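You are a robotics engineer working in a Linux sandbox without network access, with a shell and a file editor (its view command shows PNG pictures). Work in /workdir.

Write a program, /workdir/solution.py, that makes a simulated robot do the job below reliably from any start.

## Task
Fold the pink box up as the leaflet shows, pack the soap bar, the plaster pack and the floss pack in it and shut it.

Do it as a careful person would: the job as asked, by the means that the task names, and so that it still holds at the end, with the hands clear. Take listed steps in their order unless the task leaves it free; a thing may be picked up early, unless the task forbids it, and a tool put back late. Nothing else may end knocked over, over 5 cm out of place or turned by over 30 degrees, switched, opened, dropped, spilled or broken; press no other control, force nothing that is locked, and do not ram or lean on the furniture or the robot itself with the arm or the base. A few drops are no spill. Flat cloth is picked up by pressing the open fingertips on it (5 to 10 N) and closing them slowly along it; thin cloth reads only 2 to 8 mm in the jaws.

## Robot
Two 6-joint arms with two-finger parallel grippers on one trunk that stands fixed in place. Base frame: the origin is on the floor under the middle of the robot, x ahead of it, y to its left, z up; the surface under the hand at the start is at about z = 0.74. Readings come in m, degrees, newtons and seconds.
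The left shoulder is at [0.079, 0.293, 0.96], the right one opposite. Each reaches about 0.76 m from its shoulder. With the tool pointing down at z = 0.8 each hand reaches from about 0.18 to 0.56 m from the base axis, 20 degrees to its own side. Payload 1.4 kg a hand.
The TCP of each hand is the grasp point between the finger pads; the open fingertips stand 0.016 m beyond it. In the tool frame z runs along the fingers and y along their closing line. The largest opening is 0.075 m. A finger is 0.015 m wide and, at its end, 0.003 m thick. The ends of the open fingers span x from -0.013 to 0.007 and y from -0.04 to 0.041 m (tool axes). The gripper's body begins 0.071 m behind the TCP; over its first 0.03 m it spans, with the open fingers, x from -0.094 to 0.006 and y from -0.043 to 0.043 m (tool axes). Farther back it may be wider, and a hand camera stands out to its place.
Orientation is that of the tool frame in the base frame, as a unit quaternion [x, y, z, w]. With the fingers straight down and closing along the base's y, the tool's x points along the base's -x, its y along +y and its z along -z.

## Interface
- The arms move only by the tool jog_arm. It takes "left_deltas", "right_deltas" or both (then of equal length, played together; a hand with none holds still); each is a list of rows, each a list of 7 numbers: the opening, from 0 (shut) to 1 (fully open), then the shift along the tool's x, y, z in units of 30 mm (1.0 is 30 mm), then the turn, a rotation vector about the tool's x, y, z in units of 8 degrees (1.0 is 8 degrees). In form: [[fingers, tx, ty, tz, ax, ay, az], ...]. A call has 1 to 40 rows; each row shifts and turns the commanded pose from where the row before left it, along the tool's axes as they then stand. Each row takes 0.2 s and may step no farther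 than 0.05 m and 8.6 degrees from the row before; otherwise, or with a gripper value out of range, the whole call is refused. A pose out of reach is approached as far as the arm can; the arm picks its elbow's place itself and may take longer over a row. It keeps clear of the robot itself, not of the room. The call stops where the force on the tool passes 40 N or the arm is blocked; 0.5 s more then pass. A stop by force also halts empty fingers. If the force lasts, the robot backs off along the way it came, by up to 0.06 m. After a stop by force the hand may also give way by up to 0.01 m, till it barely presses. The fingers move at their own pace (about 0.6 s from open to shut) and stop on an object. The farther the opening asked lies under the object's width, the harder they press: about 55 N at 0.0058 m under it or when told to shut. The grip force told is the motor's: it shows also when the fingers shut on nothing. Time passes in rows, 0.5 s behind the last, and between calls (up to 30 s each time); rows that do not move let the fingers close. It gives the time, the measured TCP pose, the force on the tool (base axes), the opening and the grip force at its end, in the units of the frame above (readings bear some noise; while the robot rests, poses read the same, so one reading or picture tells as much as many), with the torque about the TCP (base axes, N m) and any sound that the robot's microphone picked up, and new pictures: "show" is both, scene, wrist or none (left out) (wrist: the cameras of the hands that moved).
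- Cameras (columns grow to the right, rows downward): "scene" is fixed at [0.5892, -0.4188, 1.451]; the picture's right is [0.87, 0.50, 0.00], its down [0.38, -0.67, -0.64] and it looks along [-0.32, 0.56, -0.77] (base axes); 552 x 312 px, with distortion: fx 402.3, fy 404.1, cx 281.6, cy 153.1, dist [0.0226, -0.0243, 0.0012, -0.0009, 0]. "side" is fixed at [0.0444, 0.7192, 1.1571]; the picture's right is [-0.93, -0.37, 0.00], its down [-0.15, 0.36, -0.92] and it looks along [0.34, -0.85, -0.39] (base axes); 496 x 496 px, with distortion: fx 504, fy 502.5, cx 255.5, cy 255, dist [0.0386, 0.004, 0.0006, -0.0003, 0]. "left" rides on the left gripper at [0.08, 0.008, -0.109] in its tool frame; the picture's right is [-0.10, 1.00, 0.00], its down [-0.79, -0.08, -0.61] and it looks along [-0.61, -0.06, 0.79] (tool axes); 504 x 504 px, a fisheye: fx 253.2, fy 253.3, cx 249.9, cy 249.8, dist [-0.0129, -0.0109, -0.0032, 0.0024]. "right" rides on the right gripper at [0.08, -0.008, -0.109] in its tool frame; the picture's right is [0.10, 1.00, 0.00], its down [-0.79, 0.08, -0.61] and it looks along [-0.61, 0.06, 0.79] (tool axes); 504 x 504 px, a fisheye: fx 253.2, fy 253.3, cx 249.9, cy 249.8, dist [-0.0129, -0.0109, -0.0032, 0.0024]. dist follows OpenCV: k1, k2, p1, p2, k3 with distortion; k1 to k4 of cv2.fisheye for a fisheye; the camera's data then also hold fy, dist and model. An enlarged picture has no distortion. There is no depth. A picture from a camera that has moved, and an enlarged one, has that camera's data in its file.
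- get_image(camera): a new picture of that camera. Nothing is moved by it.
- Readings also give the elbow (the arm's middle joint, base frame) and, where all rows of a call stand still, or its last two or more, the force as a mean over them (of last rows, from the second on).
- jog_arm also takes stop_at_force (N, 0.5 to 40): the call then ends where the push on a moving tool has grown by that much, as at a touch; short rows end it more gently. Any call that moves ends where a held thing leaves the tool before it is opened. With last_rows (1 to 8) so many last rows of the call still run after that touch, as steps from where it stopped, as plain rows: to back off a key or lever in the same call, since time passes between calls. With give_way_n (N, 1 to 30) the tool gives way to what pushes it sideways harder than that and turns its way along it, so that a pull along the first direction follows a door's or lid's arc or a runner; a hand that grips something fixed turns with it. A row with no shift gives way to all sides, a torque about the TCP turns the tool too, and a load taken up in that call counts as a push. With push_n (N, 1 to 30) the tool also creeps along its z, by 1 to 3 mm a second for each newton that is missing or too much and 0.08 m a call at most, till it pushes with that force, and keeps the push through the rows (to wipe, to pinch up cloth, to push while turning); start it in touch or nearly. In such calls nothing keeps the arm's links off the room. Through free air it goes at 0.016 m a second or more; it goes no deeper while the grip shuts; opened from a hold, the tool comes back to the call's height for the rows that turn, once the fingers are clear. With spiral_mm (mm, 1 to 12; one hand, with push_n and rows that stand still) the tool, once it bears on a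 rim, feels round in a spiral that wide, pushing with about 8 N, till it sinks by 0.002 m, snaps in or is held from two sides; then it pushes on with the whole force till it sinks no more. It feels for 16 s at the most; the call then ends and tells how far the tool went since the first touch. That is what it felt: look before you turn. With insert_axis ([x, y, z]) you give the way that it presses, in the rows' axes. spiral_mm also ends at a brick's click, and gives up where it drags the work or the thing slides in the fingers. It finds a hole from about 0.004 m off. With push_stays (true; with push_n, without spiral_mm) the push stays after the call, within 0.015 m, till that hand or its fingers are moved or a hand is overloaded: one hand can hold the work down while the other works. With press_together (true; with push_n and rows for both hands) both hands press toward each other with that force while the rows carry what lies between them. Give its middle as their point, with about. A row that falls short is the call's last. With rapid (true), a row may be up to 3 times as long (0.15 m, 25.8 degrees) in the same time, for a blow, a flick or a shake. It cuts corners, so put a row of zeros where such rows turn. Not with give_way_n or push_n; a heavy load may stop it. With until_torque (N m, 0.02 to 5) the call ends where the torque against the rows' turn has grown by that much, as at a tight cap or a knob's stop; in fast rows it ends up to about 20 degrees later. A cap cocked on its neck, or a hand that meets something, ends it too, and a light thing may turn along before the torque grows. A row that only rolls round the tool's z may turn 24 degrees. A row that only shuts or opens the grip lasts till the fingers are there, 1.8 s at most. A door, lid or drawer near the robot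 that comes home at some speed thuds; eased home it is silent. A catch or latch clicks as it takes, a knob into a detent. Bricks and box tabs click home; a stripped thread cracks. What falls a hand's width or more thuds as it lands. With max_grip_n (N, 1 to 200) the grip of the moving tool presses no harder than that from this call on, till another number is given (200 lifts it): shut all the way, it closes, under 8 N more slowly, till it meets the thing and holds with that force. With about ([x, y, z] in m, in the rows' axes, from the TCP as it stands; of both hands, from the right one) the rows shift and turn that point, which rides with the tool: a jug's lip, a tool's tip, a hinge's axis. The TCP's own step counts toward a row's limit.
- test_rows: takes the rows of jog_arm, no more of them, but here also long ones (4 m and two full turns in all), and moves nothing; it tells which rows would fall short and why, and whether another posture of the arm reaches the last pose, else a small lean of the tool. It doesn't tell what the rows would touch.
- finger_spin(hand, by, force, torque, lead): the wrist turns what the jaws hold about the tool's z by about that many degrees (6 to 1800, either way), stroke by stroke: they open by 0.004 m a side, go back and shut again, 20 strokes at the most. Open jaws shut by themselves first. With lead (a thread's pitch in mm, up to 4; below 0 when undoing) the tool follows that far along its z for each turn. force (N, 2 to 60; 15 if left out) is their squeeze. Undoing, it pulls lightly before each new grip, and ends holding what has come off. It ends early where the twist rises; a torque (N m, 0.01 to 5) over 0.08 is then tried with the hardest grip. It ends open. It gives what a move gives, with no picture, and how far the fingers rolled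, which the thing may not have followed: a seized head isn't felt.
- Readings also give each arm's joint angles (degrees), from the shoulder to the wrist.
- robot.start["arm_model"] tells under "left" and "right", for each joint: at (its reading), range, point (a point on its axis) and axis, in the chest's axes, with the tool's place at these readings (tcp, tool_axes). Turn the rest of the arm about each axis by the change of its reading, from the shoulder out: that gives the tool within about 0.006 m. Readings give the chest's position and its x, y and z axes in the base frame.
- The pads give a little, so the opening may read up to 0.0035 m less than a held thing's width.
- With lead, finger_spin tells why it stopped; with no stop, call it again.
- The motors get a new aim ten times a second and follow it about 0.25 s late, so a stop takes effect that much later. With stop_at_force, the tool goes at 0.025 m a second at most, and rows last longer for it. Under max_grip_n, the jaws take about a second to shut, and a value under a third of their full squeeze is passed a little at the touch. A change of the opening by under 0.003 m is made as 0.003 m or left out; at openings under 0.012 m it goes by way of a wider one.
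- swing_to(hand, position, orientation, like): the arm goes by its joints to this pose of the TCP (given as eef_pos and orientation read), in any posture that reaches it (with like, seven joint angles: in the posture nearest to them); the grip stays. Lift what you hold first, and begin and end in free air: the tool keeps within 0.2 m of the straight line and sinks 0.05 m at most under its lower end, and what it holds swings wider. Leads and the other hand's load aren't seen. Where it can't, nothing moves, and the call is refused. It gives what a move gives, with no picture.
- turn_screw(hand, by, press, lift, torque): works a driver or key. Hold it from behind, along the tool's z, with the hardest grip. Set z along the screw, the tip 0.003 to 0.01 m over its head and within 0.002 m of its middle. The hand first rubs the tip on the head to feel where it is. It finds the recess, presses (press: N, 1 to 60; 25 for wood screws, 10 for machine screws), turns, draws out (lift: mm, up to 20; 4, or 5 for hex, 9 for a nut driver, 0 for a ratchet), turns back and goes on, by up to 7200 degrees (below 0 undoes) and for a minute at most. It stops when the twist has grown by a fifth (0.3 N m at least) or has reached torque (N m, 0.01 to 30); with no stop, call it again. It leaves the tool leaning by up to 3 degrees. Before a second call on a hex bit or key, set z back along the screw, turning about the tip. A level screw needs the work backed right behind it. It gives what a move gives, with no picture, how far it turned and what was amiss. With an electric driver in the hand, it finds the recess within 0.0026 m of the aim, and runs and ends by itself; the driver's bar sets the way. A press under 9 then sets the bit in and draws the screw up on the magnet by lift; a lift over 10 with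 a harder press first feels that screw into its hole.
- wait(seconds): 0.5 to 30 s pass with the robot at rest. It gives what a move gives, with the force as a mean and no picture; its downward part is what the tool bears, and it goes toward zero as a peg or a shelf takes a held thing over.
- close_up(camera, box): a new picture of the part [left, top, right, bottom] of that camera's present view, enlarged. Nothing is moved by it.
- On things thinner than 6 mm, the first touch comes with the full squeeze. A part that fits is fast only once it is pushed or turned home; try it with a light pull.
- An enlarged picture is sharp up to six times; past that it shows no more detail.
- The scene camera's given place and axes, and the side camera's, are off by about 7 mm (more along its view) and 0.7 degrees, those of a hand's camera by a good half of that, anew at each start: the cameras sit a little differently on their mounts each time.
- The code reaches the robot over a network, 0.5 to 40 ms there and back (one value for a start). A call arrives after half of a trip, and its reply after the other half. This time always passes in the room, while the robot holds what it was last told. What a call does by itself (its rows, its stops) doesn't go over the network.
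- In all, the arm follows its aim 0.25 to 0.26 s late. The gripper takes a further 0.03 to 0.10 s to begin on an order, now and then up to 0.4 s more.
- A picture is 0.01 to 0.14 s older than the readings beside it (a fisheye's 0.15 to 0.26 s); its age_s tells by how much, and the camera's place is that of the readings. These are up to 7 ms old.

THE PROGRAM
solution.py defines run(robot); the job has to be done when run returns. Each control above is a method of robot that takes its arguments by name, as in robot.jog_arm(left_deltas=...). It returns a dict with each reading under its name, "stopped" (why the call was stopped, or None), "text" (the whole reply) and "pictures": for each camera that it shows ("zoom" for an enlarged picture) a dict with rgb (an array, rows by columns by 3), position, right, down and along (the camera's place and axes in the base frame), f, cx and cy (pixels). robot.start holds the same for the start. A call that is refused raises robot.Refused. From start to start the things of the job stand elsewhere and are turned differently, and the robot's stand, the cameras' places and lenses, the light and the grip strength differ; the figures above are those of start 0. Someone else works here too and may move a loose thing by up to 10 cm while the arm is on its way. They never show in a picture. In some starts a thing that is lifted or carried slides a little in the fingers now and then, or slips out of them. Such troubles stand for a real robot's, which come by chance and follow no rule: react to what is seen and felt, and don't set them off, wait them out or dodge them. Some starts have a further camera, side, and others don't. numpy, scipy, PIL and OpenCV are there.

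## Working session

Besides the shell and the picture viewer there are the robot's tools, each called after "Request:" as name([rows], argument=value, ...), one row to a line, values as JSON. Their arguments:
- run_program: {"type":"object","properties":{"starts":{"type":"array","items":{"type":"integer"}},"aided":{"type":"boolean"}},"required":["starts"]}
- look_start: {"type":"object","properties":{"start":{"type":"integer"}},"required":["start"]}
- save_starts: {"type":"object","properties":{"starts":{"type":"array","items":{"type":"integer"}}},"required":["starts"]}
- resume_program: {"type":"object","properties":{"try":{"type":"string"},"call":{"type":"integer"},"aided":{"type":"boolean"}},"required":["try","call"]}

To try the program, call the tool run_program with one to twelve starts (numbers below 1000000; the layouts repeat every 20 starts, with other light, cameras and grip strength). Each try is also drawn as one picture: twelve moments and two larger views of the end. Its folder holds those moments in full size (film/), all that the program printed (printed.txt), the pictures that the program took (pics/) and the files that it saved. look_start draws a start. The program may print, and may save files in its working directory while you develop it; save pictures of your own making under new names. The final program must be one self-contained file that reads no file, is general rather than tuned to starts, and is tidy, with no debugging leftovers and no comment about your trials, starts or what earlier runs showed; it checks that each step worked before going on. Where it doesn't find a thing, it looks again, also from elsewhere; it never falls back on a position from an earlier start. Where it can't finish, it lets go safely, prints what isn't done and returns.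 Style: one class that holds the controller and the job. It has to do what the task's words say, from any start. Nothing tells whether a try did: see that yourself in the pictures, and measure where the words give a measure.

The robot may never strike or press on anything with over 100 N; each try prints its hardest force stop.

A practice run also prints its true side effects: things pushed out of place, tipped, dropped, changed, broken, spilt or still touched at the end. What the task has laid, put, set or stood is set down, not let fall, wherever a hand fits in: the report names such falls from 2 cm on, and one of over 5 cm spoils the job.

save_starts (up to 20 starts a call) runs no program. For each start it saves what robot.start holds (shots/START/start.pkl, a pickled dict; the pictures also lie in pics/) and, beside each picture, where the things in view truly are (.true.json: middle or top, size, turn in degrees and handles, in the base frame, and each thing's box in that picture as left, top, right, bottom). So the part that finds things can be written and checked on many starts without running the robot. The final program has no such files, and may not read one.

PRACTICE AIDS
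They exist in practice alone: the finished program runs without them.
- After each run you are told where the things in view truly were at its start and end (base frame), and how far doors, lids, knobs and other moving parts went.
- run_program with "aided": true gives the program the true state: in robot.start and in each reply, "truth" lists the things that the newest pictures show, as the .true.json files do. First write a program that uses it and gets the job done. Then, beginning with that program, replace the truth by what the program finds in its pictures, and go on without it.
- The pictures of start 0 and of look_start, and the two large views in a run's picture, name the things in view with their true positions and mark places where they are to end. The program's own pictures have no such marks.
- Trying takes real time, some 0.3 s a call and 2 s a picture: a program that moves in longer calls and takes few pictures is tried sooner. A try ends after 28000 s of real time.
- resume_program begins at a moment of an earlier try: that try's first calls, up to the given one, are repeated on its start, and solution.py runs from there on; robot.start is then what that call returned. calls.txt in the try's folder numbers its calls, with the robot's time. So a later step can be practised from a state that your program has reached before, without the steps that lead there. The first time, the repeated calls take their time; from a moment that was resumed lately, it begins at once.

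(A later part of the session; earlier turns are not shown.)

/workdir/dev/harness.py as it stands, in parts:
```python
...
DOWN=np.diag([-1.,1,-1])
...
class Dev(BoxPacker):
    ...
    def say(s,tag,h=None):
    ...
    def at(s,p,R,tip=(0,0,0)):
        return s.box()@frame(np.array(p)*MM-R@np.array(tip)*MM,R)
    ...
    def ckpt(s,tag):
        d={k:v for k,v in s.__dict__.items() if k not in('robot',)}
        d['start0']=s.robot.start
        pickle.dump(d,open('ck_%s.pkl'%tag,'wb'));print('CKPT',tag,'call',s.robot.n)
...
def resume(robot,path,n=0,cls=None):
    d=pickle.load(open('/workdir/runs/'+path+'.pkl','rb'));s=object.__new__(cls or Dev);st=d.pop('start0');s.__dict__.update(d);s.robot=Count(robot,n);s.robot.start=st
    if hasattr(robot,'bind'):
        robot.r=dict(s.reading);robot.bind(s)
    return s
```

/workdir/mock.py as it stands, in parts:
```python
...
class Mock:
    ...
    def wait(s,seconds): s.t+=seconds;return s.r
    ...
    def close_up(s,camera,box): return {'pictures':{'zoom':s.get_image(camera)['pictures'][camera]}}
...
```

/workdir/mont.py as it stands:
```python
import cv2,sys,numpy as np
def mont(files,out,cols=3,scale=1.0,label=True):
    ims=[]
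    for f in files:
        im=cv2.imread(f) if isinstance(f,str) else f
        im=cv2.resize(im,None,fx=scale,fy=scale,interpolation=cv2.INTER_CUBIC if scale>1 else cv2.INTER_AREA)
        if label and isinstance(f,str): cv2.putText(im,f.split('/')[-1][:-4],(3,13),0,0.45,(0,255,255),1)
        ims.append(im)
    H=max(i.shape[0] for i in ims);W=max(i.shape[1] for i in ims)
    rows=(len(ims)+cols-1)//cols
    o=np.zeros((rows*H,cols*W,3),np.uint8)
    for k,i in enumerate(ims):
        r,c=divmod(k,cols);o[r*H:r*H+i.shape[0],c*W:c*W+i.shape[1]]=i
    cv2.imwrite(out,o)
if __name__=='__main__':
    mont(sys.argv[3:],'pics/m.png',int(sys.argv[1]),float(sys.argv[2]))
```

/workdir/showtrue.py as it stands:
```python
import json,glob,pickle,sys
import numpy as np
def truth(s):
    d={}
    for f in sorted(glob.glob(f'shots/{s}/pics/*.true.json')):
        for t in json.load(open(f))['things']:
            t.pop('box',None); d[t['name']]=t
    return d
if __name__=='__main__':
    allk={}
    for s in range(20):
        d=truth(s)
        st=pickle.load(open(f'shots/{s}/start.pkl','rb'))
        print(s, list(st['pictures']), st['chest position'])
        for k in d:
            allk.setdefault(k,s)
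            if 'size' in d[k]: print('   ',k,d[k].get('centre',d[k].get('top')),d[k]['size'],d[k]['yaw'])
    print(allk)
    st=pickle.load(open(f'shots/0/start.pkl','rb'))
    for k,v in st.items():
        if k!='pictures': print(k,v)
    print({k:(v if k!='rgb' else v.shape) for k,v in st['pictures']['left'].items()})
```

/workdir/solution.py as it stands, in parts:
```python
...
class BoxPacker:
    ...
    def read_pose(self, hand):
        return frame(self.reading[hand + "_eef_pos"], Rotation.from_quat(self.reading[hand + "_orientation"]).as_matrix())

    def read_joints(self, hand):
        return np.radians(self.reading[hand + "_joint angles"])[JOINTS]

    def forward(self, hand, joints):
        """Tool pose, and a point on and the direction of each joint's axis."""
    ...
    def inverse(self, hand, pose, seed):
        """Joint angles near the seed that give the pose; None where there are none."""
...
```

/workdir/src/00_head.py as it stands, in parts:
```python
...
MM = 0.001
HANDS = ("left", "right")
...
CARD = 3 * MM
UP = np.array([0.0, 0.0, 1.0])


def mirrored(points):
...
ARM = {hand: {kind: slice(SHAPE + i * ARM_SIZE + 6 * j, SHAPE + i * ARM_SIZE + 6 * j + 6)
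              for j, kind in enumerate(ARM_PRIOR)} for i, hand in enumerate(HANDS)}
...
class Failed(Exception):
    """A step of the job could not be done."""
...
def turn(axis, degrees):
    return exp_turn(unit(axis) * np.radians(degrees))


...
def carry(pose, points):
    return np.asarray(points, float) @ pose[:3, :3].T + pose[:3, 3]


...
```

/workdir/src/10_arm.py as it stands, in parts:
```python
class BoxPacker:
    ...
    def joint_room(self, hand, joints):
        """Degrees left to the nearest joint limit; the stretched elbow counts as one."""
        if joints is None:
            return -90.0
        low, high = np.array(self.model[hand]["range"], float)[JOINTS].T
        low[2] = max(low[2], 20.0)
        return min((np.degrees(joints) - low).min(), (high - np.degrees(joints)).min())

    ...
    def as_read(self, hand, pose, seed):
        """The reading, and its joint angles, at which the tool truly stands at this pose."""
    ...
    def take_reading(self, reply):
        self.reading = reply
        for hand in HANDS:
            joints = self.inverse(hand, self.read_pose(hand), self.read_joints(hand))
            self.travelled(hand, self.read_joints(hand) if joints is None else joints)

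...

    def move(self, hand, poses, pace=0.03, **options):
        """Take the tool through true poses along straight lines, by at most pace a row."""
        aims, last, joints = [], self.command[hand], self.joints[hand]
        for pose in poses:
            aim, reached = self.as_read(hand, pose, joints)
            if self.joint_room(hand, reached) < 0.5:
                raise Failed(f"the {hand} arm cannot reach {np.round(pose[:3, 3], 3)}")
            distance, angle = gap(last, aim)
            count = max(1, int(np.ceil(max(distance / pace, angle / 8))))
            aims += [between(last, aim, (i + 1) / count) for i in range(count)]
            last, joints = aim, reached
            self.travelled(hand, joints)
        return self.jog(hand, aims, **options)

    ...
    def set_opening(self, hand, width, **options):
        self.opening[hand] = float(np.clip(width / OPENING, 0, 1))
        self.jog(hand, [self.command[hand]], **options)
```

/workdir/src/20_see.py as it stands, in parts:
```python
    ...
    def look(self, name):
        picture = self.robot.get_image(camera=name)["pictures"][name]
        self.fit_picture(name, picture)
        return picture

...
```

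```bash
cd /workdir; cat src/20_see.py; cat dev/harness.py; cat dev/e5.py; cat mk.sh last.sh mock.py
```

```text
    # ---------------------------------------------------------------- estimation

    def absorb(self, derivative, miss, noise):
        """Kalman update with measurements that miss their prediction by this much."""
        spread = derivative @ self.covariance @ derivative.T + np.diag(np.square(noise) * np.ones(len(miss)))
        gain = np.linalg.solve(spread, derivative @ self.covariance).T
        self.state += gain @ miss
        self.covariance -= gain @ spread @ gain.T

    def camera(self, name, picture):
        """A camera's true pose, and the derivative of its shift and turn by the state."""
        if name in FIXED:
            given, error = given_camera(picture), self.state[FIXED[name]]
            derivative = np.zeros((6, STATES))
            derivative[:, FIXED[name]] = np.eye(6)
            return frame(given[:3, 3] + error[:3], exp_turn(error[3:]) @ given[:3, :3]), derivative
        mount = self.mount[name] @ nudge(self.state[ARM[name]["mount"]])
        tool, derivative = self.true_tool(name, self.joints[name], about=mount[:3, 3])
        pose = tool @ mount
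        derivative[:, ARM[name]["mount"]] = np.kron(np.eye(2), pose[:3, :3])
        return pose, derivative

    def find_fingertips(self, hand, picture):
        """Learn how the hand's camera sits on its mount from where it shows the open fingertips."""
        bright = picture["rgb"].max(-1).astype(np.float32)
        along, across = np.arange(-26, 16, 0.25), np.arange(-18, 18, 0.25)
        place = ARM[hand]["mount"]
        for side in (-1, 1):
            tip = np.array([4.5 * MM, side * (self.reading[hand + "_width"] / 2 + 1.2 * MM), 16.5 * MM])
            mount = self.mount[hand] @ nudge(self.state[place])
            pixel = project(picture, mount, tip)
            ahead = unit(pixel - project(picture, mount, tip + np.array([0, side, -10]) * MM))
            aside = np.array([-ahead[1], ahead[0]])
            patch = sample(bright, pixel + along[:, None, None] * ahead + across[None, :, None] * aside)
            dark, light = np.percentile(patch, [4, 70])
            labels = cv2.connectedComponents((patch < (dark + light) / 2).astype(np.uint8))[1]
            if light < 1.6 * dark or not labels[0].any():
                continue
            finger = labels == np.bincount(labels[0][labels[0] > 0]).argmax()
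            end = np.nonzero(finger.any(1))[0].max()
            near_end = finger[max(end - 12, 0):end - 4]
            if end < 20 or end > len(along) - 4 or near_end.sum(1).max() > 40:
                continue
            seen = pixel + along[end] * ahead + (near_end * across).sum() / near_end.sum() * aside
            derivative = np.zeros((2, STATES))
            derivative[:, place] = np.array([project(picture, mount @ nudge(1e-4 * e), tip) - pixel for e in np.eye(6)]).T / 1e-4
            self.absorb(derivative, seen - pixel, 0.5)

    def visible_rims(self, shape, camera):
        """Sample points on the rims of the panels' faces that the camera sees."""
        poses, _ = panel_poses(shape)
        eye = camera[:3, 3]
        parts = []
        for index, (name, (points, normals, joined)) in enumerate(RIMS.items()):
            facing = np.sign(carry(np.linalg.inv(poses[name]), eye)[2])
            keep = joined == ""
            parts.append((np.full(keep.sum(), index), points[keep] + facing * CARD / 2 * UP, normals[keep]))
        owner, points, normals = (np.concatenate(column) for column in zip(*parts))
        stack = np.array(list(poses.values()))[owner]
        room = np.einsum("nij,nj->ni", stack[:, :3, :3], points) + stack[:, :3, 3]
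        seen = np.ones(len(owner), bool)
        for index, name in enumerate(PANELS):
            back = np.linalg.inv(poses[name])
            local, origin = carry(back, room), carry(back, eye)
            behind = (local[:, 2] * np.sign(origin[2]) < -CARD) & (owner != index)
            share = local[:, 2] / (local[:, 2] - origin[2] + 1e-12)
            seen &= ~(behind & on_panel(name, local + share[:, None] * (origin - local), 1.5 * MM))
        return owner[seen], points[seen], normals[seen]

    @staticmethod
    def rim_pixels(picture, camera, shape, owner, points):
        """Pixels of panel points and their derivative by the camera's pose and the box's shape."""
        poses, axes = panel_poses(shape)
        stack = np.array(list(poses.values()))[owner]
        room = np.einsum("nij,nj->ni", stack[:, :3, :3], points) + stack[:, :3, 3]
        pixels = project(picture, camera, room)
        by_point = np.stack([project(picture, camera, room + 1e-5 * e) - pixels for e in np.eye(3)], -1) / 1e-5
        motion = np.zeros((len(room), 3, 6 + SHAPE))
        motion[:, :, :3], motion[:, :, 6:9] = -np.eye(3), np.eye(3)
        for k, e in enumerate(np.eye(3)):
            motion[:, :, 3 + k] = -np.cross(e, room - camera[:3, 3])
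        motion[:, :, 9] = np.cross(UP, room - shape[:3])
        for index, name in enumerate(PANELS):
            rows = owner == index
            while name != "base":
                motion[rows, :, 6 + FOLD[name]] = np.cross(axes[name][1], room[rows] - axes[name][0])
                name = PANELS[name][0]
        return pixels, by_point @ motion

    @staticmethod
    def match_rims(layers, pixels, normals, reach):
        """Offset along each normal of the step from pink card to something else; nan where none shows."""
        offsets = np.arange(-reach - 4, reach + 4.01, 0.5)
        pinkness, light, redness = (sample(layer, pixels[:, None] + normals[:, None] * offsets[:, None]) for layer in layers)
        fits = (pinkness[:, :-16] > 0.07) & (pinkness[:, 16:] < 0.05) & (light[:, 16:] > 0.65 * light[:, :-16])
        step = np.nan_to_num(np.where(fits, redness[:, 6:-10] - redness[:, 10:-6], 0))
        rows, best = np.arange(len(step)), step.argmax(1)
        inside = np.clip(best, 1, step.shape[1] - 2)
        a, b, c = (step[rows, inside + k] for k in (-1, 0, 1))
        fine = np.clip(0.5 * (a - c) / np.minimum(a - 2 * b + c, -1e-6), -0.5, 0.5)
        return np.where((b > 8) & (best == inside), offsets[8:-8][inside] + 0.5 * fine, np.nan)

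    def fit_picture(self, name, picture):
        """Fit the box's outline to a picture and update the state. Returns how many rim points agreed."""
        rgb = cv2.GaussianBlur(picture["rgb"].astype(np.float32), (0, 0), 0.7)
        redness = rgb[..., 0] - rgb[..., 1]
        layers = redness / (rgb[..., 0] + rgb[..., 1] + 20), rgb.mean(-1), redness
        start, derivative = self.camera(name, picture)
        link = np.vstack([derivative, np.eye(SHAPE, STATES)])
        prior = link @ self.covariance @ link.T + np.diag([0.0003 ** 2] * 3 + [0.001 ** 2] * 3 + [1e-10] * SHAPE)
        firmness = np.linalg.inv(prior)
        change = np.zeros(6 + SHAPE)

        def placed():
            return frame(start[:3, 3] + change[:3], exp_turn(change[3:6]) @ start[:3, :3]), self.state[:SHAPE] + change[6:]

        for reach in (30, 20, 12, 6, 4, 3):
            camera, shape = placed()
            owner, points, outward = self.visible_rims(shape, camera)
            pixels, _ = self.rim_pixels(picture, camera, shape, owner, points)
            along = self.rim_pixels(picture, camera, shape, owner, points + MM * np.cross(UP, outward))[0] - pixels
            out = self.rim_pixels(picture, camera, shape, owner, points + MM * outward)[0] - pixels
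            normals = np.c_[along[:, 1], -along[:, 0]] / (np.linalg.norm(along, axis=1)[:, None] + 1e-9)
            normals *= np.sign((normals * out).sum(1))[:, None]
            found = self.match_rims(layers, pixels, normals, reach)
            good = np.isfinite(found)
            if good.sum() < 20:
                return 0
            owner, points, normals, targets = owner[good], points[good], normals[good], (pixels + found[:, None] * normals)[good]
            for _ in range(4):
                pixels, slope = self.rim_pixels(picture, *placed(), owner, points)
                miss, slope = ((targets - pixels) * normals).sum(1), np.einsum("ni,nij->nj", normals, slope)
                width = max(0.7, reach / 5)
                weight = 1 / (1 + (miss / width) ** 2) / (1.5 * width) ** 2
                evidence = slope.T @ (slope * weight[:, None])
                change += np.linalg.solve(evidence + firmness, slope.T @ (weight * miss) - firmness @ change)
        gain = self.covariance @ link.T @ firmness
        self.state += gain @ change
        self.covariance -= gain @ (prior - np.linalg.inv(evidence + firmness)) @ gain.T
        self.covariance = (self.covariance + self.covariance.T) / 2
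        return int((np.abs(miss) < 1).sum())

    def look(self, name):
        picture = self.robot.get_image(camera=name)["pictures"][name]
        self.fit_picture(name, picture)
        return picture

    def box(self):
        return frame(self.state[:3], exp_turn(UP * self.state[3]))


import pickle, time
np.set_printoptions(precision=1, suppress=True, linewidth=190)
X,Y=np.eye(3)[:2]
DOWN=np.diag([-1.,1,-1])
SHORT={'right side':'RS','left side':'LS','right front ear':'RF','left front ear':'LF','right back ear':'RB','left back ear':'LB','front wall':'FW','wall top':'WT','inner wall':'IW','back wall':'BW','lid':'LID','right lid wing':'RW','left lid wing':'LW','lid flap':'FL'}
class Dev(BoxPacker):
    def truth(s,r=None):
        return {t['name'].replace('pink box ',''):t for t in (r or s.reading).get('truth',[])}
    def say(s,tag,h=None):
        t=s.truth();b=t.get('pink box')
        o='%5.1f %s:'%(s.reading['time'],tag)
        if h:
            T=np.linalg.inv(s.box())@s.tool(h);o+=' tcp%s F%s cmd-rd%s'%(T[:3,3]*1000,np.array(s.reading[h+'_force']),(s.command[h][:3,3]-s.read_pose(h)[:3,3])*1000)
        if b:o+=' box%s %s t%s'%(b['centre'],b['yaw'],b['tilt'])
        o+=' '+' '.join('%s%.0f'%(SHORT[k],t[k]['now']) for k in SHORT if k in t and abs(t[k]['now'])>0.5)
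        ex=[l for l in s.reading['text'].split('\n') if not l.startswith(('left_','right_','chest','time','stops so','left joints','right joints'))]
        print(o,*ex)
    def box_from_truth(s):
        t=s.truth(s.robot.start)['pink box'];s.state[:4]=t['centre'][0],t['centre'][1],0.74,np.radians(t['yaw'])
    def zoom(s,cam,P,w):
        p=s.robot.start['pictures'][cam] if cam in s.robot.start['pictures'] else s.pics[cam]
        c=given_camera(p);u=project(p,c,np.array(P));k=p['f']*w/((P-c[:3,3])@c[:3,2])/2;H,W=p['rgb'].shape[:2];ky=k*H/W
        r=s.robot.close_up(camera=cam,box=[int(max(0,u[0]-k)),int(max(0,u[1]-ky)),int(min(W,u[0]+k)),int(min(H,u[1]+ky))]);return r
    def at(s,p,R,tip=(0,0,0)):
        return s.box()@frame(np.array(p)*MM-R@np.array(tip)*MM,R)
    def calibrate(s):
        park={h:frame([0.33,sg*0.3,0.93],DOWN) for h,sg in(('left',1),('right',-1))}
        for h in HANDS:s.move(h,[park[h]],0.045)
        for h,sg in(('left',1),('right',-1)):
            for i,(x,y,z,yaw,lean) in enumerate([(20,sg*30,120,-sg*40,-15),(0,sg*60,70,-sg*90,-25),(-50,-sg*20,70,-sg*90,-20),(70,0,70,-sg*80,-30),(0,sg*40,80,0,-10)]):
                s.move(h,[s.at([x,y,z],turn(UP,yaw)@turn(Y,lean)@DOWN)],0.045)
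                a=s.tool(h);p=s.robot.get_image(camera=h)['pictures'][h]
                if i<3:s.find_fingertips(h,p)
                n=s.fit_picture(h,p);print(h,n,'shift',(s.tool(h)-a)[:3,3]*1000,'box',s.state[:3]*1000,np.degrees(s.state[3]).round(2),'mount',s.state[ARM[h]['mount']]*1000)
            s.move(h,[park[h]],0.045)
    def jog(s,hand,aims,**k):
        r=super().jog(hand,aims,**k)
        s.__dict__.setdefault('jlog',[]).append((hand,s.command[hand].copy(),{k:v for k,v in s.reading.items() if k not in('pictures','truth','text')}))
        return r
    def ckpt(s,tag):
        d={k:v for k,v in s.__dict__.items() if k not in('robot',)}
        d['start0']=s.robot.start
        pickle.dump(d,open('ck_%s.pkl'%tag,'wb'));print('CKPT',tag,'call',s.robot.n)
class Count:
    def __init__(s,r,n=0): s.r=r;s.n=n;s.start=r.start;s.Refused=r.Refused;s.log=[]
    def __getattr__(s,k):
        def f(**kw):
            s.n+=1;return getattr(s.r,k)(**kw)
        return f
def fresh(robot,cls=None):
    s=(cls or Dev)(Count(robot));return s
def resume(robot,path,n=0,cls=None):
    d=pickle.load(open('/workdir/runs/'+path+'.pkl','rb'));s=object.__new__(cls or Dev);st=d.pop('start0');s.__dict__.update(d);s.robot=Count(robot,n);s.robot.start=st
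    if hasattr(robot,'bind'):
        robot.r=dict(s.reading);robot.bind(s)
    return s
def run(robot):
    s=resume(robot,'008_start5/ck_cal',24);robot=s.robot
    B,F='left','right'
    RB=turn(UP,-90)@turn(Y,-35)@DOWN
    tip=(6,0,16)
    s.move(B,[s.at([0,72,40],RB,tip),s.at([0,72,10],RB,tip)]);s.look(B)
    for z in (0,-12,-24):
        s.move(B,[s.at([0,72-z*0.2,z],RB,tip)],0.005);s.say('hold%d'%z,B)
    RF=turn(Y,8)@turn(UP,90)@turn(Y,-30)@DOWN
    sg=np.sign((RF@Y)[0]);tip=(6,sg*37.5,16);y=-50
    s.move(F,[s.at([141,y,30],RF,tip),s.at([141,y,10],RF,tip)]);s.look(F);s.ckpt('hold')
    for pre in (25,40):
        s.move(F,[s.at([143,y,10],RF,tip)]);s.look(F)
        s.move(F,[s.at([143,y,-9],RF,tip)],0.004);s.say('down',F)
        s.move(F,[s.at([135.5-pre,y,-9],RF,tip)],0.004);s.say('in',F)
        robot.close_up(camera=F,box=[140,180,260,300])
        for a in (-5,0,5,10,15,20,30):
            s.move(F,[s.at([86.5+49*np.cos(np.radians(a))-pre,y,1+49*np.sin(np.radians(a))],RF,tip)],0.003);s.say('arc%d'%a,F)
            if a in(0,5,10,30):robot.close_up(camera=F,box=[140,180,260,300])
        s.move(F,[s.at([150,y,30],RF,tip)],0.01,show='scene');s.say('off',F)
        if s.truth()['right side']['now']>8:break
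    s.take_reading(robot.wait(seconds=3));s.say('wait',F);s.ckpt('up')
#!/bin/bash
cd /workdir
if [ -n "$1" ]; then cat src/*.py dev/harness.py $1 > solution.py; echo "
_run=run
def run(robot):
    try: _run(robot)
    finally: print(' '*2600)" >> solution.py; else cat src/*.py > solution.py; fi
python3 -c "import solution"
#!/bin/bash
d=$(ls -d /workdir/runs/* | tail -1); echo $d $(date +%H:%M); grep -av '^ *$' $d/printed.txt | cut -c1-${2:-260} | tail -${1:-100}
import pickle,sys,json,glob,numpy as np
from scipy.spatial.transform import Rotation as Rot
from showtrue import truth
class Mock:
    class Refused(Exception): pass
    def __init__(s,n):
        s.start=pickle.load(open(f'/workdir/shots/{n}/start.pkl','rb'));s.start['truth']=list(truth(n).values());s.r=dict(s.start);s.t=0;s.trace=[]
    def bind(s,job): s.job=job;s.P={h:job.read_pose(h) for h in('left','right')};s.q={h:job.read_joints(h) for h in s.P}
    def jog_arm(s,left_deltas=None,right_deltas=None,**k):
        import solution as S
        r=dict(s.r);r['pictures']={}
        for h,rows in(('left',left_deltas),('right',right_deltas)):
            for w in rows or []:
                assert np.linalg.norm(w[1:4])*.03<=0.05 and np.linalg.norm(w[4:])*8<=8.6,w
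                s.P[h]=s.P[h]@S.nudge(np.r_[np.array(w[1:4])*.03,np.radians(w[4:])*8]);q=s.job.inverse(h,s.P[h],s.q[h])
                if s.job.joint_room(h,q)<0: print('MOCK: limit',h,s.P[h][:3,3]*1000,None if q is None else np.degrees(q))
                if q is not None:s.q[h]=q
                r[h+'_width']=w[0]*.075;s.t+=.2;s.trace.append((h,s.P[h].copy(),w[0]*.075))
            r[h+'_eef_pos']=s.P[h][:3,3].tolist();r[h+'_orientation']=Rot.from_matrix(s.P[h][:3,:3]).as_quat().tolist();r[h+'_joint angles']=np.insert(np.degrees(s.q[h]),2,0).tolist()
        s.t+=.5;r['time']=s.t;s.r=r;return r
    def wait(s,seconds): s.t+=seconds;return s.r
    def get_image(s,camera):
        p=dict(s.start['pictures'][camera]);p['rgb']=p['rgb']*0+100;return {'pictures':{camera:p},'text':'','stopped':None}
    def close_up(s,camera,box): return {'pictures':{'zoom':s.get_image(camera)['pictures'][camera]}}
def job(n,cls='Dev'):
    import solution as S
    m=Mock(n);j=getattr(S,cls)(m);m.bind(j);return j
if __name__=='__main__':
    import solution as S
    m=Mock(int(sys.argv[1]));init=S.BoxPacker.__init__
    def i2(self,robot): init(self,robot);m.bind(self)
    S.BoxPacker.__init__=i2
    S.run(m);print('mock time',m.t)
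```

```bash
cd /workdir; sed -i "s/if hasattr(robot,'bind'):/if type(robot).__name__=='Mock':/" dev/harness.py; sed -i "s/if s.truth()\['right side'\]\['now'\]>8:break/if s.truth().get('right side',{}).get('now',0)>8:break/" dev/e5.py; ./mk.sh dev/e5.py; ls runs/008_start5; cat runs/008_start5/calls.txt | head -40
```

```text
calls.txt
ck_cal.pkl
ck_hold.pkl
ck_up.pkl
film
film.png
pics
printed.txt
solution.py
1 1.6 s jog_arm
2 3.1 s jog_arm
3 5.0 s jog_arm
4 5.0 s get_image
5 7.1 s jog_arm
6 7.1 s get_image
7 8.3 s jog_arm
8 8.4 s get_image
9 9.6 s jog_arm
10 9.6 s get_image
11 12.5 s jog_arm
12 12.5 s get_image
13 14.5 s jog_arm
14 16.4 s jog_arm
15 16.5 s get_image
16 18.5 s jog_arm
17 18.5 s get_image
18 19.8 s jog_arm
19 19.8 s get_image
20 21.0 s jog_arm
21 21.0 s get_image
22 23.9 s jog_arm
23 23.9 s get_image
24 26.0 s jog_arm
25 29.3 s jog_arm
26 29.3 s get_image
27 30.5 s jog_arm
28 32.1 s jog_arm
29 35.4 s jog_arm
30 35.4 s get_image
31 36.3 s jog_arm
32 36.3 s get_image
33 37.9 s jog_arm
34 40.0 s jog_arm
35 40.1 s close_up
36 41.2 s jog_arm
37 42.1 s jog_arm
38 43.1 s jog_arm
39 43.1 s close_up
40 44.0 s jog_arm
```

View /workdir/start0/pics/000_scene.png

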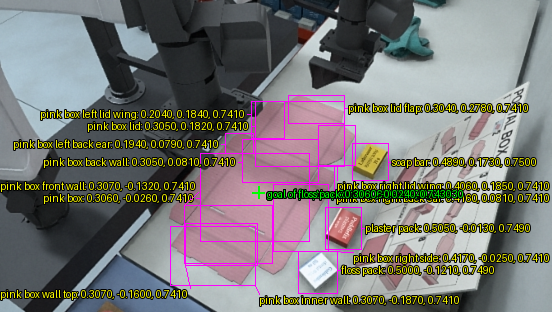

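Request:
resume_program(try="008_start5", call=24, aided=true)

```text
start 5: the program ran to its end; ended at 68 s after 42 calls; force stops 0; side effects: postbox is still touched; picture: runs/010_start5/film.png
truly, at the start (base frame, m): pink box middle [0.329, -0.015, 0.741], turned 7.0 degrees; soap bar middle [0.549, 0.208, 0.75], turned 98.0 degrees; pink box inside top [0.329, -0.014, 0.743], turned 7.0 degrees; plaster pack middle [0.529, 0.059, 0.749], turned -75.0 degrees; floss pack middle [0.548, -0.097, 0.749], turned -102.0 degrees; pink box front wall middle [0.342, -0.121, 0.741], turned to -0.0 degrees (shut 90.0, open 0.0); pink box wall top middle [0.345, -0.149, 0.741], turned to -0.0 degrees (shut 90.0, open 0.0); pink box inner wall middle [0.349, -0.176, 0.741], turned to 0.0 degrees (shut 90.0, open 0.0); pink box left front ear middle [0.232, -0.136, 0.741], turned to -0.0 degrees (shut 90.0, open 0.0); pink box left side middle [0.219, -0.029, 0.741], turned to 0.0 degrees (shut 90.0, open 0.0); pink box right front ear middle [0.452, -0.109, 0.741], turned to -0.0 degrees (shut 90.0, open 0.0); pink box right side middle [0.439, -0.002, 0.741], turned to 0.0 degrees (shut 90.0, open 0.0); pink box back wall middle [0.316, 0.09, 0.741], turned to -0.0 degrees (shut 90.0, open 0.0); pink box lid middle [0.304, 0.19, 0.741], turned to 0.0 degrees (shut 90.0, open 0.0); pink box left back ear middle [0.206, 0.076, 0.741], turned to 0.0 degrees (shut 90.0, open 0.0); pink box left lid wing middle [0.203, 0.181, 0.741], turned to 0.0 degrees (shut 90.0, open 0.0)
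truly, at the end (base frame, m): pink box middle [0.332, -0.034, 0.741], turned 3.0 degrees; soap bar middle [0.549, 0.208, 0.75], turned 98.0 degrees; pink box inside top [0.331, -0.032, 0.743], turned 3.0 degrees; plaster pack middle [0.529, 0.059, 0.749], turned -75.0 degrees; floss pack middle [0.548, -0.097, 0.749], turned -102.0 degrees; pink box back wall middle [0.326, 0.072, 0.742], turned to 0.0 degrees (shut 90.0, open 0.0); pink box right side middle [0.443, -0.028, 0.742], turned to 0.1 degrees (shut 90.0, open 0.0); pink box right front ear middle [0.448, -0.135, 0.742], turned to 0.7 degrees (shut 90.0, open 0.0); pink box right back ear middle [0.437, 0.078, 0.742], turned to 1.1 degrees (shut 90.0, open 0.0); pink box left back ear middle [0.215, 0.066, 0.742], turned to 1.0 degrees (shut 90.0, open 0.0); pink box lid middle [0.32, 0.173, 0.742], turned to -0.0 degrees (shut 90.0, open 0.0); pink box left side middle [0.221, -0.04, 0.742], turned to 0.0 degrees (shut 90.0, open 0.0); pink box front wall middle [0.337, -0.14, 0.742], turned to 0.0 degrees (shut 90.0, open 0.0); pink box right lid wing middle [0.421, 0.182, 0.742], turned to 0.0 degrees (shut 90.0, open 0.0); pink box wall top middle [0.339, -0.168, 0.742], turned to -0.0 degrees (shut 90.0, open 0.0); pink box left lid wing middle [0.219, 0.171, 0.742], turned to 0.0 degrees (shut 90.0, open 0.0)
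truly, parts that move: pink box front wall turns from 90 (shut) to 0 (open) degrees: -0 at the start, -0 to -0 on the way, 0 at the end; pink box wall top turns from 90 (shut) to 0 (open) degrees: -0 at the start, -0 to -0 on the way, -0 at the end; pink box inner wall turns from 90 (shut) to 0 (open) degrees: 0 at the start, 0 to 0 on the way, -0 at the end; pink box left front ear turns from 90 (shut) to 0 (open) degrees: -0 at the start, -0 to -0 on the way, -0 at the end; pink box left side turns from 90 (shut) to 0 (open) degrees: 0 at the start, 0 to 0 on the way, 0 at the end; pink box right front ear turns from 90 (shut) to 0 (open) degrees: -0 at the start, -0 to 0.7 on the way, 0.7 at the end; pink box right side turns from 90 (shut) to 0 (open) degrees: 0 at the start, 0 to 6.9 on the way, 0.1 at the end; pink box back wall turns from 90 (shut) to 0 (open) degrees: -0 at the start, -0 to 2.4 on the way, 0 at the end
```

```bash
cd /workdir; ./last.sh; ls runs/010_start5 runs/010_start5/pics
```

```text
/workdir/runs/010_start5 18:22
 30.6 hold0: tcp[ 1.8 76.1 20.1] F[0.3 0.1 0.8] cmd-rd[-1.9 -0.  -3.9] box[0.329, -0.016, 0.741] 7.0 t0 
 31.8 hold-12: tcp[ 2.7 71.5 18.7] F[-1.6  2.4  7.9] cmd-rd[ -3.9   5.6 -14.6] box[0.331, -0.019, 0.741] 7.0 t0 
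 32.9 hold-24: tcp[ 6.5 65.4 16.9] F[-2.8  5.8 17.8] cmd-rd[ -8.6  14.7 -25.7] box[0.336, -0.026, 0.741] 6.0 t0 
CKPT hold call 31
 38.7 down: tcp[108.9 -51.6  22.9] F[-1.  0.  3.] cmd-rd[ -0.1  -1.1 -10.2] box[0.336, -0.027, 0.741] 6.0 t0 
 41.0 in: tcp[ 97.1 -50.4  19.7] F[1.6 0.1 2. ] cmd-rd[-21.1  -5.3  -6.8] box[0.336, -0.027, 0.741] 6.0 t0 
 42.0 arc-5: tcp[ 96.8 -51.4  20.3] F[ 5.1  0.3 -2.1] cmd-rd[-20.7  -4.2  -1.7] box[0.336, -0.027, 0.741] 6.0 t0 
 42.9 arc0: tcp[ 96.5 -52.3  22.4] F[ 3.6  0.  -0.9] cmd-rd[-20.3  -2.8   0.5] box[0.336, -0.028, 0.741] 6.0 t0 RS3
 43.9 arc5: tcp[ 95.3 -53.7  24.2] F[ 3.3 -0.4 -1.8] cmd-rd[-19.5  -1.3   3. ] box[0.335, -0.029, 0.742] 6.0 t0 RS4
 44.8 arc10: tcp[ 81.9 -57.1  29. ] F[ 1.2  0.6 -0.5] cmd-rd[-6.7  2.9  2.5] box[0.335, -0.029, 0.741] 5.0 t0 RS1 LB1
 45.8 arc15: tcp[ 73.9 -55.2  32.2] F[ 0.2  0.4 -0.3] cmd-rd[0.6 1.7 3.4] box[0.335, -0.029, 0.741] 5.0 t0 RS1 LB1
 46.7 arc20: tcp[ 73.8 -54.2  38. ] F[ 1.2  0.7 -0.7] cmd-rd[-1.4  1.2  1.7] box[0.335, -0.029, 0.741] 5.0 t0 RS1 LB1
 47.9 arc30: tcp[ 70.5 -54.8  45.3] F[ 0.7  0.1 -0.4] cmd-rd[-1.6  2.3  2.1] box[0.335, -0.029, 0.741] 5.0 t0 RS1 LB1
 49.4 off: tcp[114.5 -53.   53.3] F[-1.  -0.1  1.1] cmd-rd[ 0.1  1.1 -1.4] box[0.335, -0.029, 0.741] 5.0 t0 RS1 LB1
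 52.0 down: tcp[110.1 -51.9  24.3] F[-3.3 -1.6  3.9] cmd-rd[ -1.5  -1.2 -11.8] box[0.336, -0.029, 0.741] 5.0 t0 RS1 LB1
 55.1 in: tcp[ 95.2 -50.5  21.7] F[5.5 0.8 0.8] cmd-rd[-34.9  -6.4  -8.7] box[0.335, -0.03, 0.741] 5.0 t0 RS3 LB1
 56.3 arc-5: tcp[ 92.9 -54.   21.9] F[ 4.6 -0.8 -0.4] cmd-rd[-32.3  -2.5  -3.1] box[0.334, -0.031, 0.741] 4.0 t0 RS3 LB1
 57.2 arc0: tcp[ 91.  -56.   24.1] F[ 4.9 -0.4 -1.9] cmd-rd[-30.6  -0.2  -1.1] box[0.333, -0.032, 0.742] 4.0 t1 RS4 LB1 BW1
 58.2 arc5: tcp[ 90.1 -57.   26.7] F[ 4.4 -0.9 -0.7] cmd-rd[-29.8   1.    0.6] box[0.332, -0.033, 0.743] 4.0 t1 RS6 RB1 LB1 BW1
 59.1 arc10: tcp[ 89.3 -57.5  30.2] F[ 4.6 -1.2 -1.7] cmd-rd[-29.7   1.5   1.4] box[0.332, -0.033, 0.745] 3.0 t2 RS7 RB2 LB2 BW2
 60.1 arc15: tcp[ 72.4 -55.9  34.5] F[ 1.5  0.5 -0.3] cmd-rd[-13.2   1.2   1.2] box[0.331, -0.034, 0.741] 3.0 t0 RF1 RB1 LB1
 61.0 arc20: tcp[ 59.4 -57.3  36.8] F[-0.1  1.2 -0.3] cmd-rd[-1.5  3.8  2.9] box[0.331, -0.034, 0.741] 3.0 t0 RF1 RB1 LB1
 62.4 arc30: tcp[ 55.3 -56.5  44.4] F[ 0.7  0.5 -1.3] cmd-rd[-1.6  3.5  3. ] box[0.331, -0.034, 0.741] 3.0 t0 RF1 RB1 LB1
 64.3 off: tcp[114.5 -53.5  52.8] F[-0.8 -0.7  0.3] cmd-rd[-0.2  1.7 -1. ] box[0.331, -0.034, 0.741] 3.0 t0 RF1 RB1 LB1
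 67.8 wait: tcp[115.4 -53.8  53.4] F[-1.6 -0.7 -0.8] cmd-rd[-1.   2.1 -1.5] box[0.332, -0.034, 0.741] 3.0 t0 RF1 RB1 LB1
CKPT up call 66
runs/010_start5:
calls.txt
ck_hold.pkl
ck_up.pkl
film
film.png
pics
printed.txt
solution.py

runs/010_start5/pics:
033_left.json
033_left.png
039_right.json
039_right.png
041_right.json
041_right.png
044_zoom.json
044_zoom.png
048_zoom.json
048_zoom.png
050_zoom.json
050_zoom.png
052_zoom.json
052_zoom.png
057_zoom.json
057_zoom.png
058_scene.json
058_scene.png
060_right.json
060_right.png
064_zoom.json
064_zoom.png
067_zoom.json
067_zoom.png
069_zoom.json
069_zoom.png
071_zoom.json
071_zoom.png
076_zoom.json
076_zoom.png
077_scene.json
077_scene.png
```

```bash
cd /workdir; cat > dev/stiff.py <<'E'
import sys,pickle,numpy as np
sys.path.insert(0,'/workdir')
import solution as S
d=pickle.load(open(sys.argv[1],'rb'));s=object.__new__(S.Dev);d.pop('start0');s.__dict__.update(d)
np.set_printoptions(precision=2,suppress=True,linewidth=200)
A=[];B=[]
for h,cmd,r in s.jlog:
    s.reading=r;P=s.read_pose(h);q=s.inverse(h,P,s.read_joints(h));qc=s.inverse(h,cmd,q)
    T,pts,ax=s.forward(h,q);J=np.vstack([np.cross(ax,T[:3,3]-pts).T,ax.T])
    w=np.r_[r[h+'_force'],r[h+'_wrist_torque']];tau=-J.T@w
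    print(h[0],'dq',np.degrees(qc-q),'tau',tau,'F',w[:3]);A.append(qc-q);B.append(tau)
A=np.array(A);B=np.array(B)
print('k',(A*B).sum(0)/(A*A).sum(0),'res',(B-A*(A*B).sum(0)/(A*A).sum(0)).std(0))
E
python3 dev/stiff.py runs/010_start5/ck_up.pkl
```

```text
l dq [ 0.27  0.41 -0.11 -0.02 -0.03  0.01] tau [ 0.38  0.1  -0.14 -0.08 -0.15  0.02] F [0.1 1.3 0.6]
l dq [ 0.27  0.76 -0.23  0.13  0.19  0.05] tau [ 0.09  0.3   0.26  0.11 -0.01  0.02] F [0.3 0.1 0.8]
l dq [ 0.21  2.42  0.26 -0.95  1.16 -0.2 ] tau [ 0.2   2.14  0.6   0.11  0.22 -0.04] F [-1.6  2.4  7.9]
l dq [ 0.45  3.62  0.59 -0.18  3.25 -0.55] tau [ 0.78  4.92  1.48  0.39  0.47 -0.1 ] F [-2.8  5.8 17.8]
r dq [ 0.17  0.41 -0.29  0.2  -0.28  0.02] tau [ 0.04 -0.06 -0.2  -0.18  0.04 -0.05] F [-0.5 -0.4  0.2]
r dq [-0.1   0.4  -0.45  0.38  0.01 -0.12] tau [-0.32  0.34 -0.02 -0.18  0.14 -0.04] F [-1.   0.2  1.1]
r dq [-0.05  1.3   0.02 -0.97  0.2   0.09] tau [-0.23  1.23  0.45 -0.12  0.13 -0.01] F [-1.  0.  3.]
r dq [ 0.53  0.57  0.62  3.39 -0.22  0.73] tau [ 0.37  1.27  1.13  0.5  -0.06  0.11] F [1.6 0.1 2. ]
r dq [ 0.45  0.1   0.24  4.23 -0.76  0.44] tau [ 1.18  0.1   1.34  1.13 -0.46  0.21] F [ 5.1  0.3 -2.1]
r dq [ 0.48 -0.05  0.01  4.51 -1.08  0.26] tau [ 0.91  0.26  1.01  0.75 -0.33  0.13] F [ 3.6  0.  -0.9]
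r dq [ 0.5  -0.27 -0.15  4.61 -1.36  0.26] tau [ 0.96 -0.25  0.59  0.59 -0.39  0.12] F [ 3.3 -0.4 -1.8]
r dq [ 0.28 -0.23  0.02  1.18 -1.23  0.05] tau [ 0.04  0.12  0.46  0.39 -0.04  0.12] F [ 1.2  0.6 -0.5]
r dq [ 0.01 -0.33 -0.2   0.25 -0.4  -0.06] tau [-0.07 -0.03  0.09  0.1   0.02  0.  ] F [ 0.2  0.4 -0.3]
r dq [ 0.03 -0.1  -0.16  0.49 -0.52 -0.07] tau [ 0.02 -0.05  0.34  0.31 -0.03  0.07] F [ 1.2  0.7 -0.7]
r dq [ 0.17 -0.23 -0.01  0.21 -0.54  0.12] tau [ 0.13 -0.06  0.14  0.15 -0.07  0.03] F [ 0.7  0.1 -0.4]
r dq [-0.07  0.54 -0.57  0.32 -0.57 -0.22] tau [-0.18  0.33 -0.06 -0.23  0.11 -0.08] F [-1.  -0.1  1.1]
r dq [ 0.01  0.41 -0.05 -0.13 -0.68  0.04] tau [-0.17 -0.17  0.06  0.12 -0.01  0.01] F [ 0.4  0.7 -0.6]
r dq [-0.09  1.54  0.04 -0.83 -0.12 -0.25] tau [-0.21  1.09 -0.32 -0.76  0.2  -0.09] F [-3.3 -1.6  3.9]
r dq [ 0.9   0.66  1.02  5.53 -1.19  1.11] tau [ 1.03  1.37  2.2   1.26 -0.27  0.23] F [5.5 0.8 0.8]
r dq [ 0.84  0.04  0.95  5.24 -2.19  0.77] tau [ 1.42  0.64  1.41  0.94 -0.52  0.21] F [ 4.6 -0.8 -0.4]
r dq [ 0.95  0.16  0.17  5.74 -2.33  0.83] tau [ 1.35  0.09  1.23  1.01 -0.54  0.21] F [ 4.9 -0.4 -1.9]
r dq [ 0.96  0.02  0.03  5.8  -2.54  0.73] tau [ 1.41  0.41  1.2   0.84 -0.5   0.16] F [ 4.4 -0.9 -0.7]
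r dq [ 1.06 -0.09 -0.01  5.84 -2.43  0.77] tau [ 1.56 -0.01  0.98  0.83 -0.66  0.19] F [ 4.6 -1.2 -1.7]
r dq [ 0.43 -0.13  0.19  2.27 -1.41  0.46] tau [ 0.18  0.21  0.56  0.41 -0.14  0.1 ] F [ 1.5  0.5 -0.3]
r dq [ 0.23 -0.18 -0.27  0.4  -0.84 -0.02] tau [-0.43 -0.01  0.14  0.14  0.14  0.01] F [-0.1  1.2 -0.3]
r dq [ 0.21 -0.06 -0.52  0.78 -0.83 -0.13] tau [ 0.04 -0.34  0.05  0.21 -0.1   0.01] F [ 0.7  0.5 -1.3]
r dq [-0.01  0.59 -0.74  0.5  -0.62 -0.17] tau [ 0.07 -0.04 -0.26 -0.24 -0.06 -0.03] F [-0.8 -0.7  0.3]
k [79.43 62.48 76.18 10.02 10.94 13.54] res [0.26 0.44 0.36 0.23 0.14 0.04]
```

```bash
cd /workdir; python3 mont.py 3 0.8 runs/010_start5/pics/0{64,67,69,71,76}_zoom.png runs/010_start5/pics/060_right.png; python3 -c "
from PIL import Image;print(Image.open('pics/m.png').size)"
```

```text
(1209, 806)
```

View /workdir/pics/m.png

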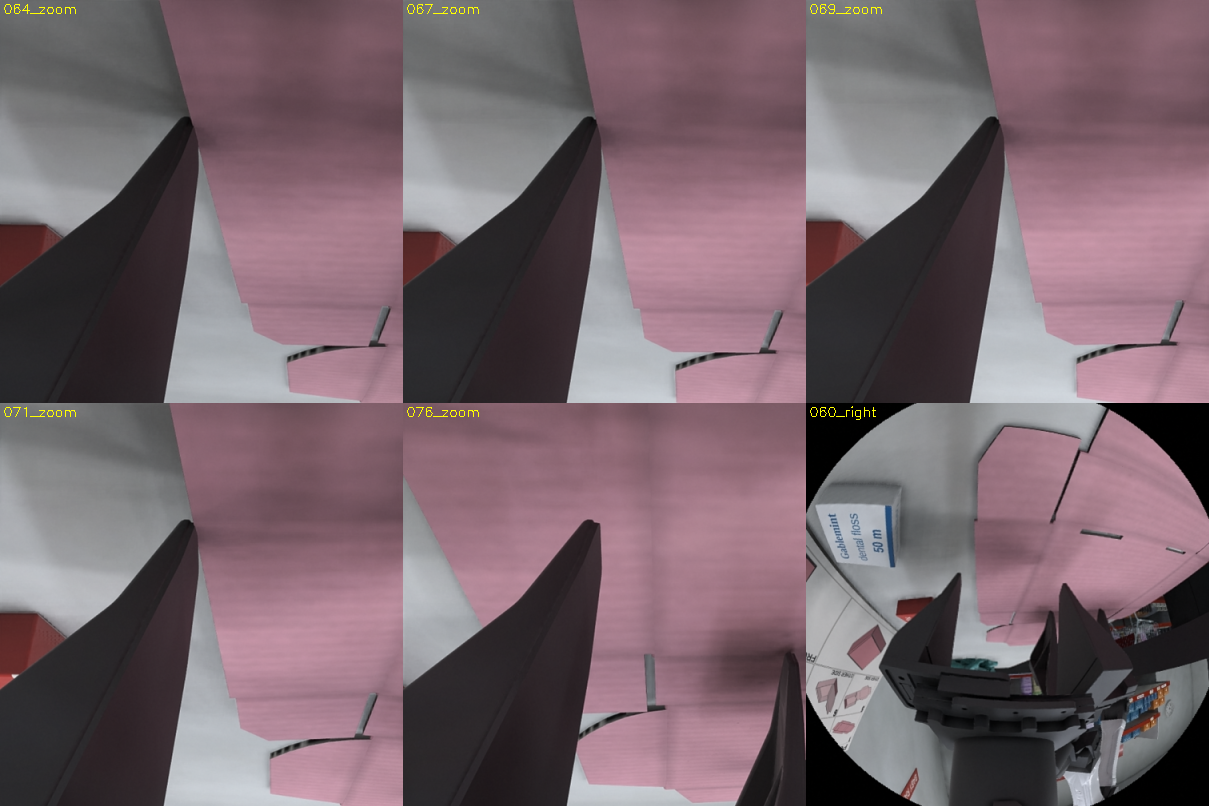

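```bash
cd /workdir
python3 - <<'E'
import re
p='/workdir/src/10_arm.py';t=open(p).read()
t=t.replace('''    def move(self, hand, poses, pace=0.03, **options):
        """Take the tool through true poses along straight lines, by at most pace a row."""
        aims, last, joints = [], self.command[hand], self.joints[hand]
        for pose in poses:
            aim, reached = self.as_read(hand, pose, joints)
            if self.joint_room(hand, reached) < 0.5:
                raise Failed(f"the {hand} arm cannot reach {np.round(pose[:3, 3], 3)}")
''','''    def pressing(self, hand, joints, pushes):
        """The command at which the soft joints, standing at these angles, press with (force, tool point) pairs."""
        tool, points, axes = self.forward(hand, joints)
        torque = sum(np.cross(axes, carry(tool, point) - points) @ force for force, point in pushes)
        return self.forward(hand, joints + torque * COMPLIANCE)[0]

    def move(self, hand, poses, pace=0.03, pushes=None, **options):
        """Take the tool through true poses along straight lines, by at most pace a row."""
        aims, last, joints = [], self.command[hand], self.joints[hand]
        for pose in poses:
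            aim, reached = self.as_read(hand, pose, joints)
            if self.joint_room(hand, reached) < 0.5:
                raise Failed(f"the {hand} arm cannot reach {np.round(pose[:3, 3], 3)}")
            if pushes:
                aim = self.pressing(hand, reached, pushes)
''')
open(p,'w').write(t)
p='/workdir/src/00_head.py';t=open(p).read()
t=t.replace('UP = np.array([0.0, 0.0, 1.0])\n','UP = np.array([0.0, 0.0, 1.0])\nCOMPLIANCE = 1.1 / np.array([80, 80, 80, 10, 10, 10])\n')
open(p,'w').write(t)
E
cat > dev/e6.py <<'E'
def run(robot):
    s=resume(robot,'008_start5/ck_cal',24);robot=s.robot
    print('sag',[s.state[ARM[h]['sag']]*1000 for h in HANDS])
    F='right';w=66;y=0
    R=lambda a:turn(Y,-a)@turn(UP,90)@DOWN
    sg=np.sign((R(0)@Y)[0]);t2=np.array((2,sg*w/2,16));t1=np.array((2,-sg*w/2,16))
    s.opening[F]=w/75
    s.move(F,[s.at([142,y,50],R(-6),t2),s.at([142,y,15],R(-6),t2)]);s.look(F)
    s.move(F,[s.at([142,y,0],R(-6),t2)],0.004,[(-3*UP,t2*MM)]);s.say('down',F)
    s.move(F,[s.at([130,y,0],R(-6),t2)],0.003,[(-3*UP,t2*MM)]);s.say('in',F)
    s.look(F);print('box',s.state[:4]*1000)
    p1=np.array([135.4-w,y,3])
    s.move(F,[s.at(p1,R(-2.6),t1)],0.004,[(-3*UP,t2*MM),(-20*UP,t1*MM)]);s.say('press',F)
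    robot.close_up(camera=F,box=[130,130,370,370])
    s.set_opening(F,0.04,max_grip_n=10);s.say('pinch %.1f'%(s.reading[F+'_width']*1000),F)
    for a in (3,8,15,22,30):
        s.move(F,[s.at(p1,R(a),t1)],0.004,[(-20*UP,t1*MM),(2*UP,t2*MM)]);s.say('roll%d %.1f'%(a,s.reading[F+'_width']*1000),F)
        robot.close_up(camera=F,box=[130,130,370,370])
    s.set_opening(F,0.075,show='scene');s.say('open',F)
    s.take_reading(robot.wait(seconds=3));s.say('wait',F)
    s.move(F,[s.at(p1+[0,0,70],R(20),t1)],0.01,show='scene');s.say('off',F);s.ckpt('up')
E
./mk.sh dev/e6.py; python3 mock.py 5 | tail -20; rm -f ck_*.pkl
```

```text
sag [array([ 0. , -1. ,  0.2, 11.6, -1.4,  0. ]), array([0. , 0.5, 0.3, 1.2, 1. , 0. ])]
  5.4 down: tcp[102.5  -0.2   3.6] F[-0.3  0.5 -0.6] cmd-rd[2.4 1.5 3.7] box[0.329, -0.015, 0.741] 7.0 t0 
  6.7 in: tcp[90.8 -0.3  4.3] F[-0.3  0.5 -0.6] cmd-rd[2.4 1.5 3.7] box[0.329, -0.015, 0.741] 7.0 t0 
box [322.6 -11.4 742.  136. ]
 10.8 press: tcp[ 80.4  -5.5 -66.2] F[-0.3  0.5 -0.6] cmd-rd[2.5 1.8 3.6] box[0.329, -0.015, 0.741] 7.0 t0 
 11.5 pinch 40.0: tcp[ 80.4  -5.5 -66.2] F[-0.3  0.5 -0.6] cmd-rd[2.5 1.8 3.6] box[0.329, -0.015, 0.741] 7.0 t0 
 13.2 roll3 40.0: tcp[ 81.7  -5.6 -42.6] F[-0.3  0.5 -0.6] cmd-rd[2.5 1.7 3.6] box[0.329, -0.015, 0.741] 7.0 t0 
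 14.5 roll8 40.0: tcp[ 70.6  -9.6 -39.2] F[-0.3  0.5 -0.6] cmd-rd[2.5 1.7 3.6] box[0.329, -0.015, 0.741] 7.0 t0 
 16.0 roll15 40.0: tcp[ 55.8 -15.3 -36.5] F[-0.3  0.5 -0.6] cmd-rd[2.5 1.7 3.5] box[0.329, -0.015, 0.741] 7.0 t0 
 17.3 roll22 40.0: tcp[ 42.3 -21.  -35.8] F[-0.3  0.5 -0.6] cmd-rd[2.5 1.7 3.4] box[0.329, -0.015, 0.741] 7.0 t0 
 18.6 roll30 40.0: tcp[ 29.4 -27.  -37.1] F[-0.3  0.5 -0.6] cmd-rd[2.4 1.7 3.4] box[0.329, -0.015, 0.741] 7.0 t0 
 19.3 open: tcp[ 29.4 -27.  -37.1] F[-0.3  0.5 -0.6] cmd-rd[2.4 1.7 3.4] box[0.329, -0.015, 0.741] 7.0 t0 
 19.3 wait: tcp[ 29.4 -27.  -37.1] F[-0.3  0.5 -0.6] cmd-rd[2.4 1.7 3.4] box[0.329, -0.015, 0.741] 7.0 t0 
 26.0 off: tcp[91.6  2.6 95.9] F[-0.3  0.5 -0.6] cmd-rd[2.2 1.  3.7] box[0.329, -0.015, 0.741] 7.0 t0 
CKPT up call 45
                                                                                                                                                                                                                                                                                                                                                                                                                                                                                                                                                                                                                                                                                                                                                                                                                                                                                                                                                                                                                                                                                                                                                                                                                                                                                                                                                                                                                                                                                                                                                                                                                                                                            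                                                                                                                                                                                                                                                                                                                                                                                                                                                                                                                                                                                                                                                                                                                                                                                                                                                                                                                                                                                                                            
mock time 25.999999999999968
```

```bash
cd /workdir; sed -i 's/-20\*UP/-16*UP/g; s/max_grip_n=10/max_grip_n=9/' dev/e6.py; ./mk.sh dev/e6.py; sed -i 's/    finally: print(. .\*2600)/    finally: print(" "*(2600*(type(robot).__name__!="Mock")))/' mk.sh; cat mk.sh; ./mk.sh dev/e6.py; tail -4 solution.py
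```

```text
#!/bin/bash
cd /workdir
if [ -n "$1" ]; then cat src/*.py dev/harness.py $1 > solution.py; echo "
_run=run
def run(robot):
    try: _run(robot)
    finally: print(" "*(2600*(type(robot).__name__!="Mock")))" >> solution.py; else cat src/*.py > solution.py; fi
python3 -c "import solution"
_run=run
def run(robot):
    try: _run(robot)
    finally: print( *(2600*(type(robot).__name__!=Mock)))
```

```bash
cd /workdir; cat > dev/tail.py <<'E'


_run=run
def run(robot):
    try: _run(robot)
    finally:
        if type(robot).__name__!='Mock': print(' '*2600)
E
cat > mk.sh <<'E'
#!/bin/bash
cd /workdir
if [ -n "$1" ]; then cat src/*.py dev/harness.py "$@" dev/tail.py > solution.py; else cat src/*.py > solution.py; fi
python3 -c "import solution"
E
./mk.sh dev/e6.py
```

```text
(no output)
```

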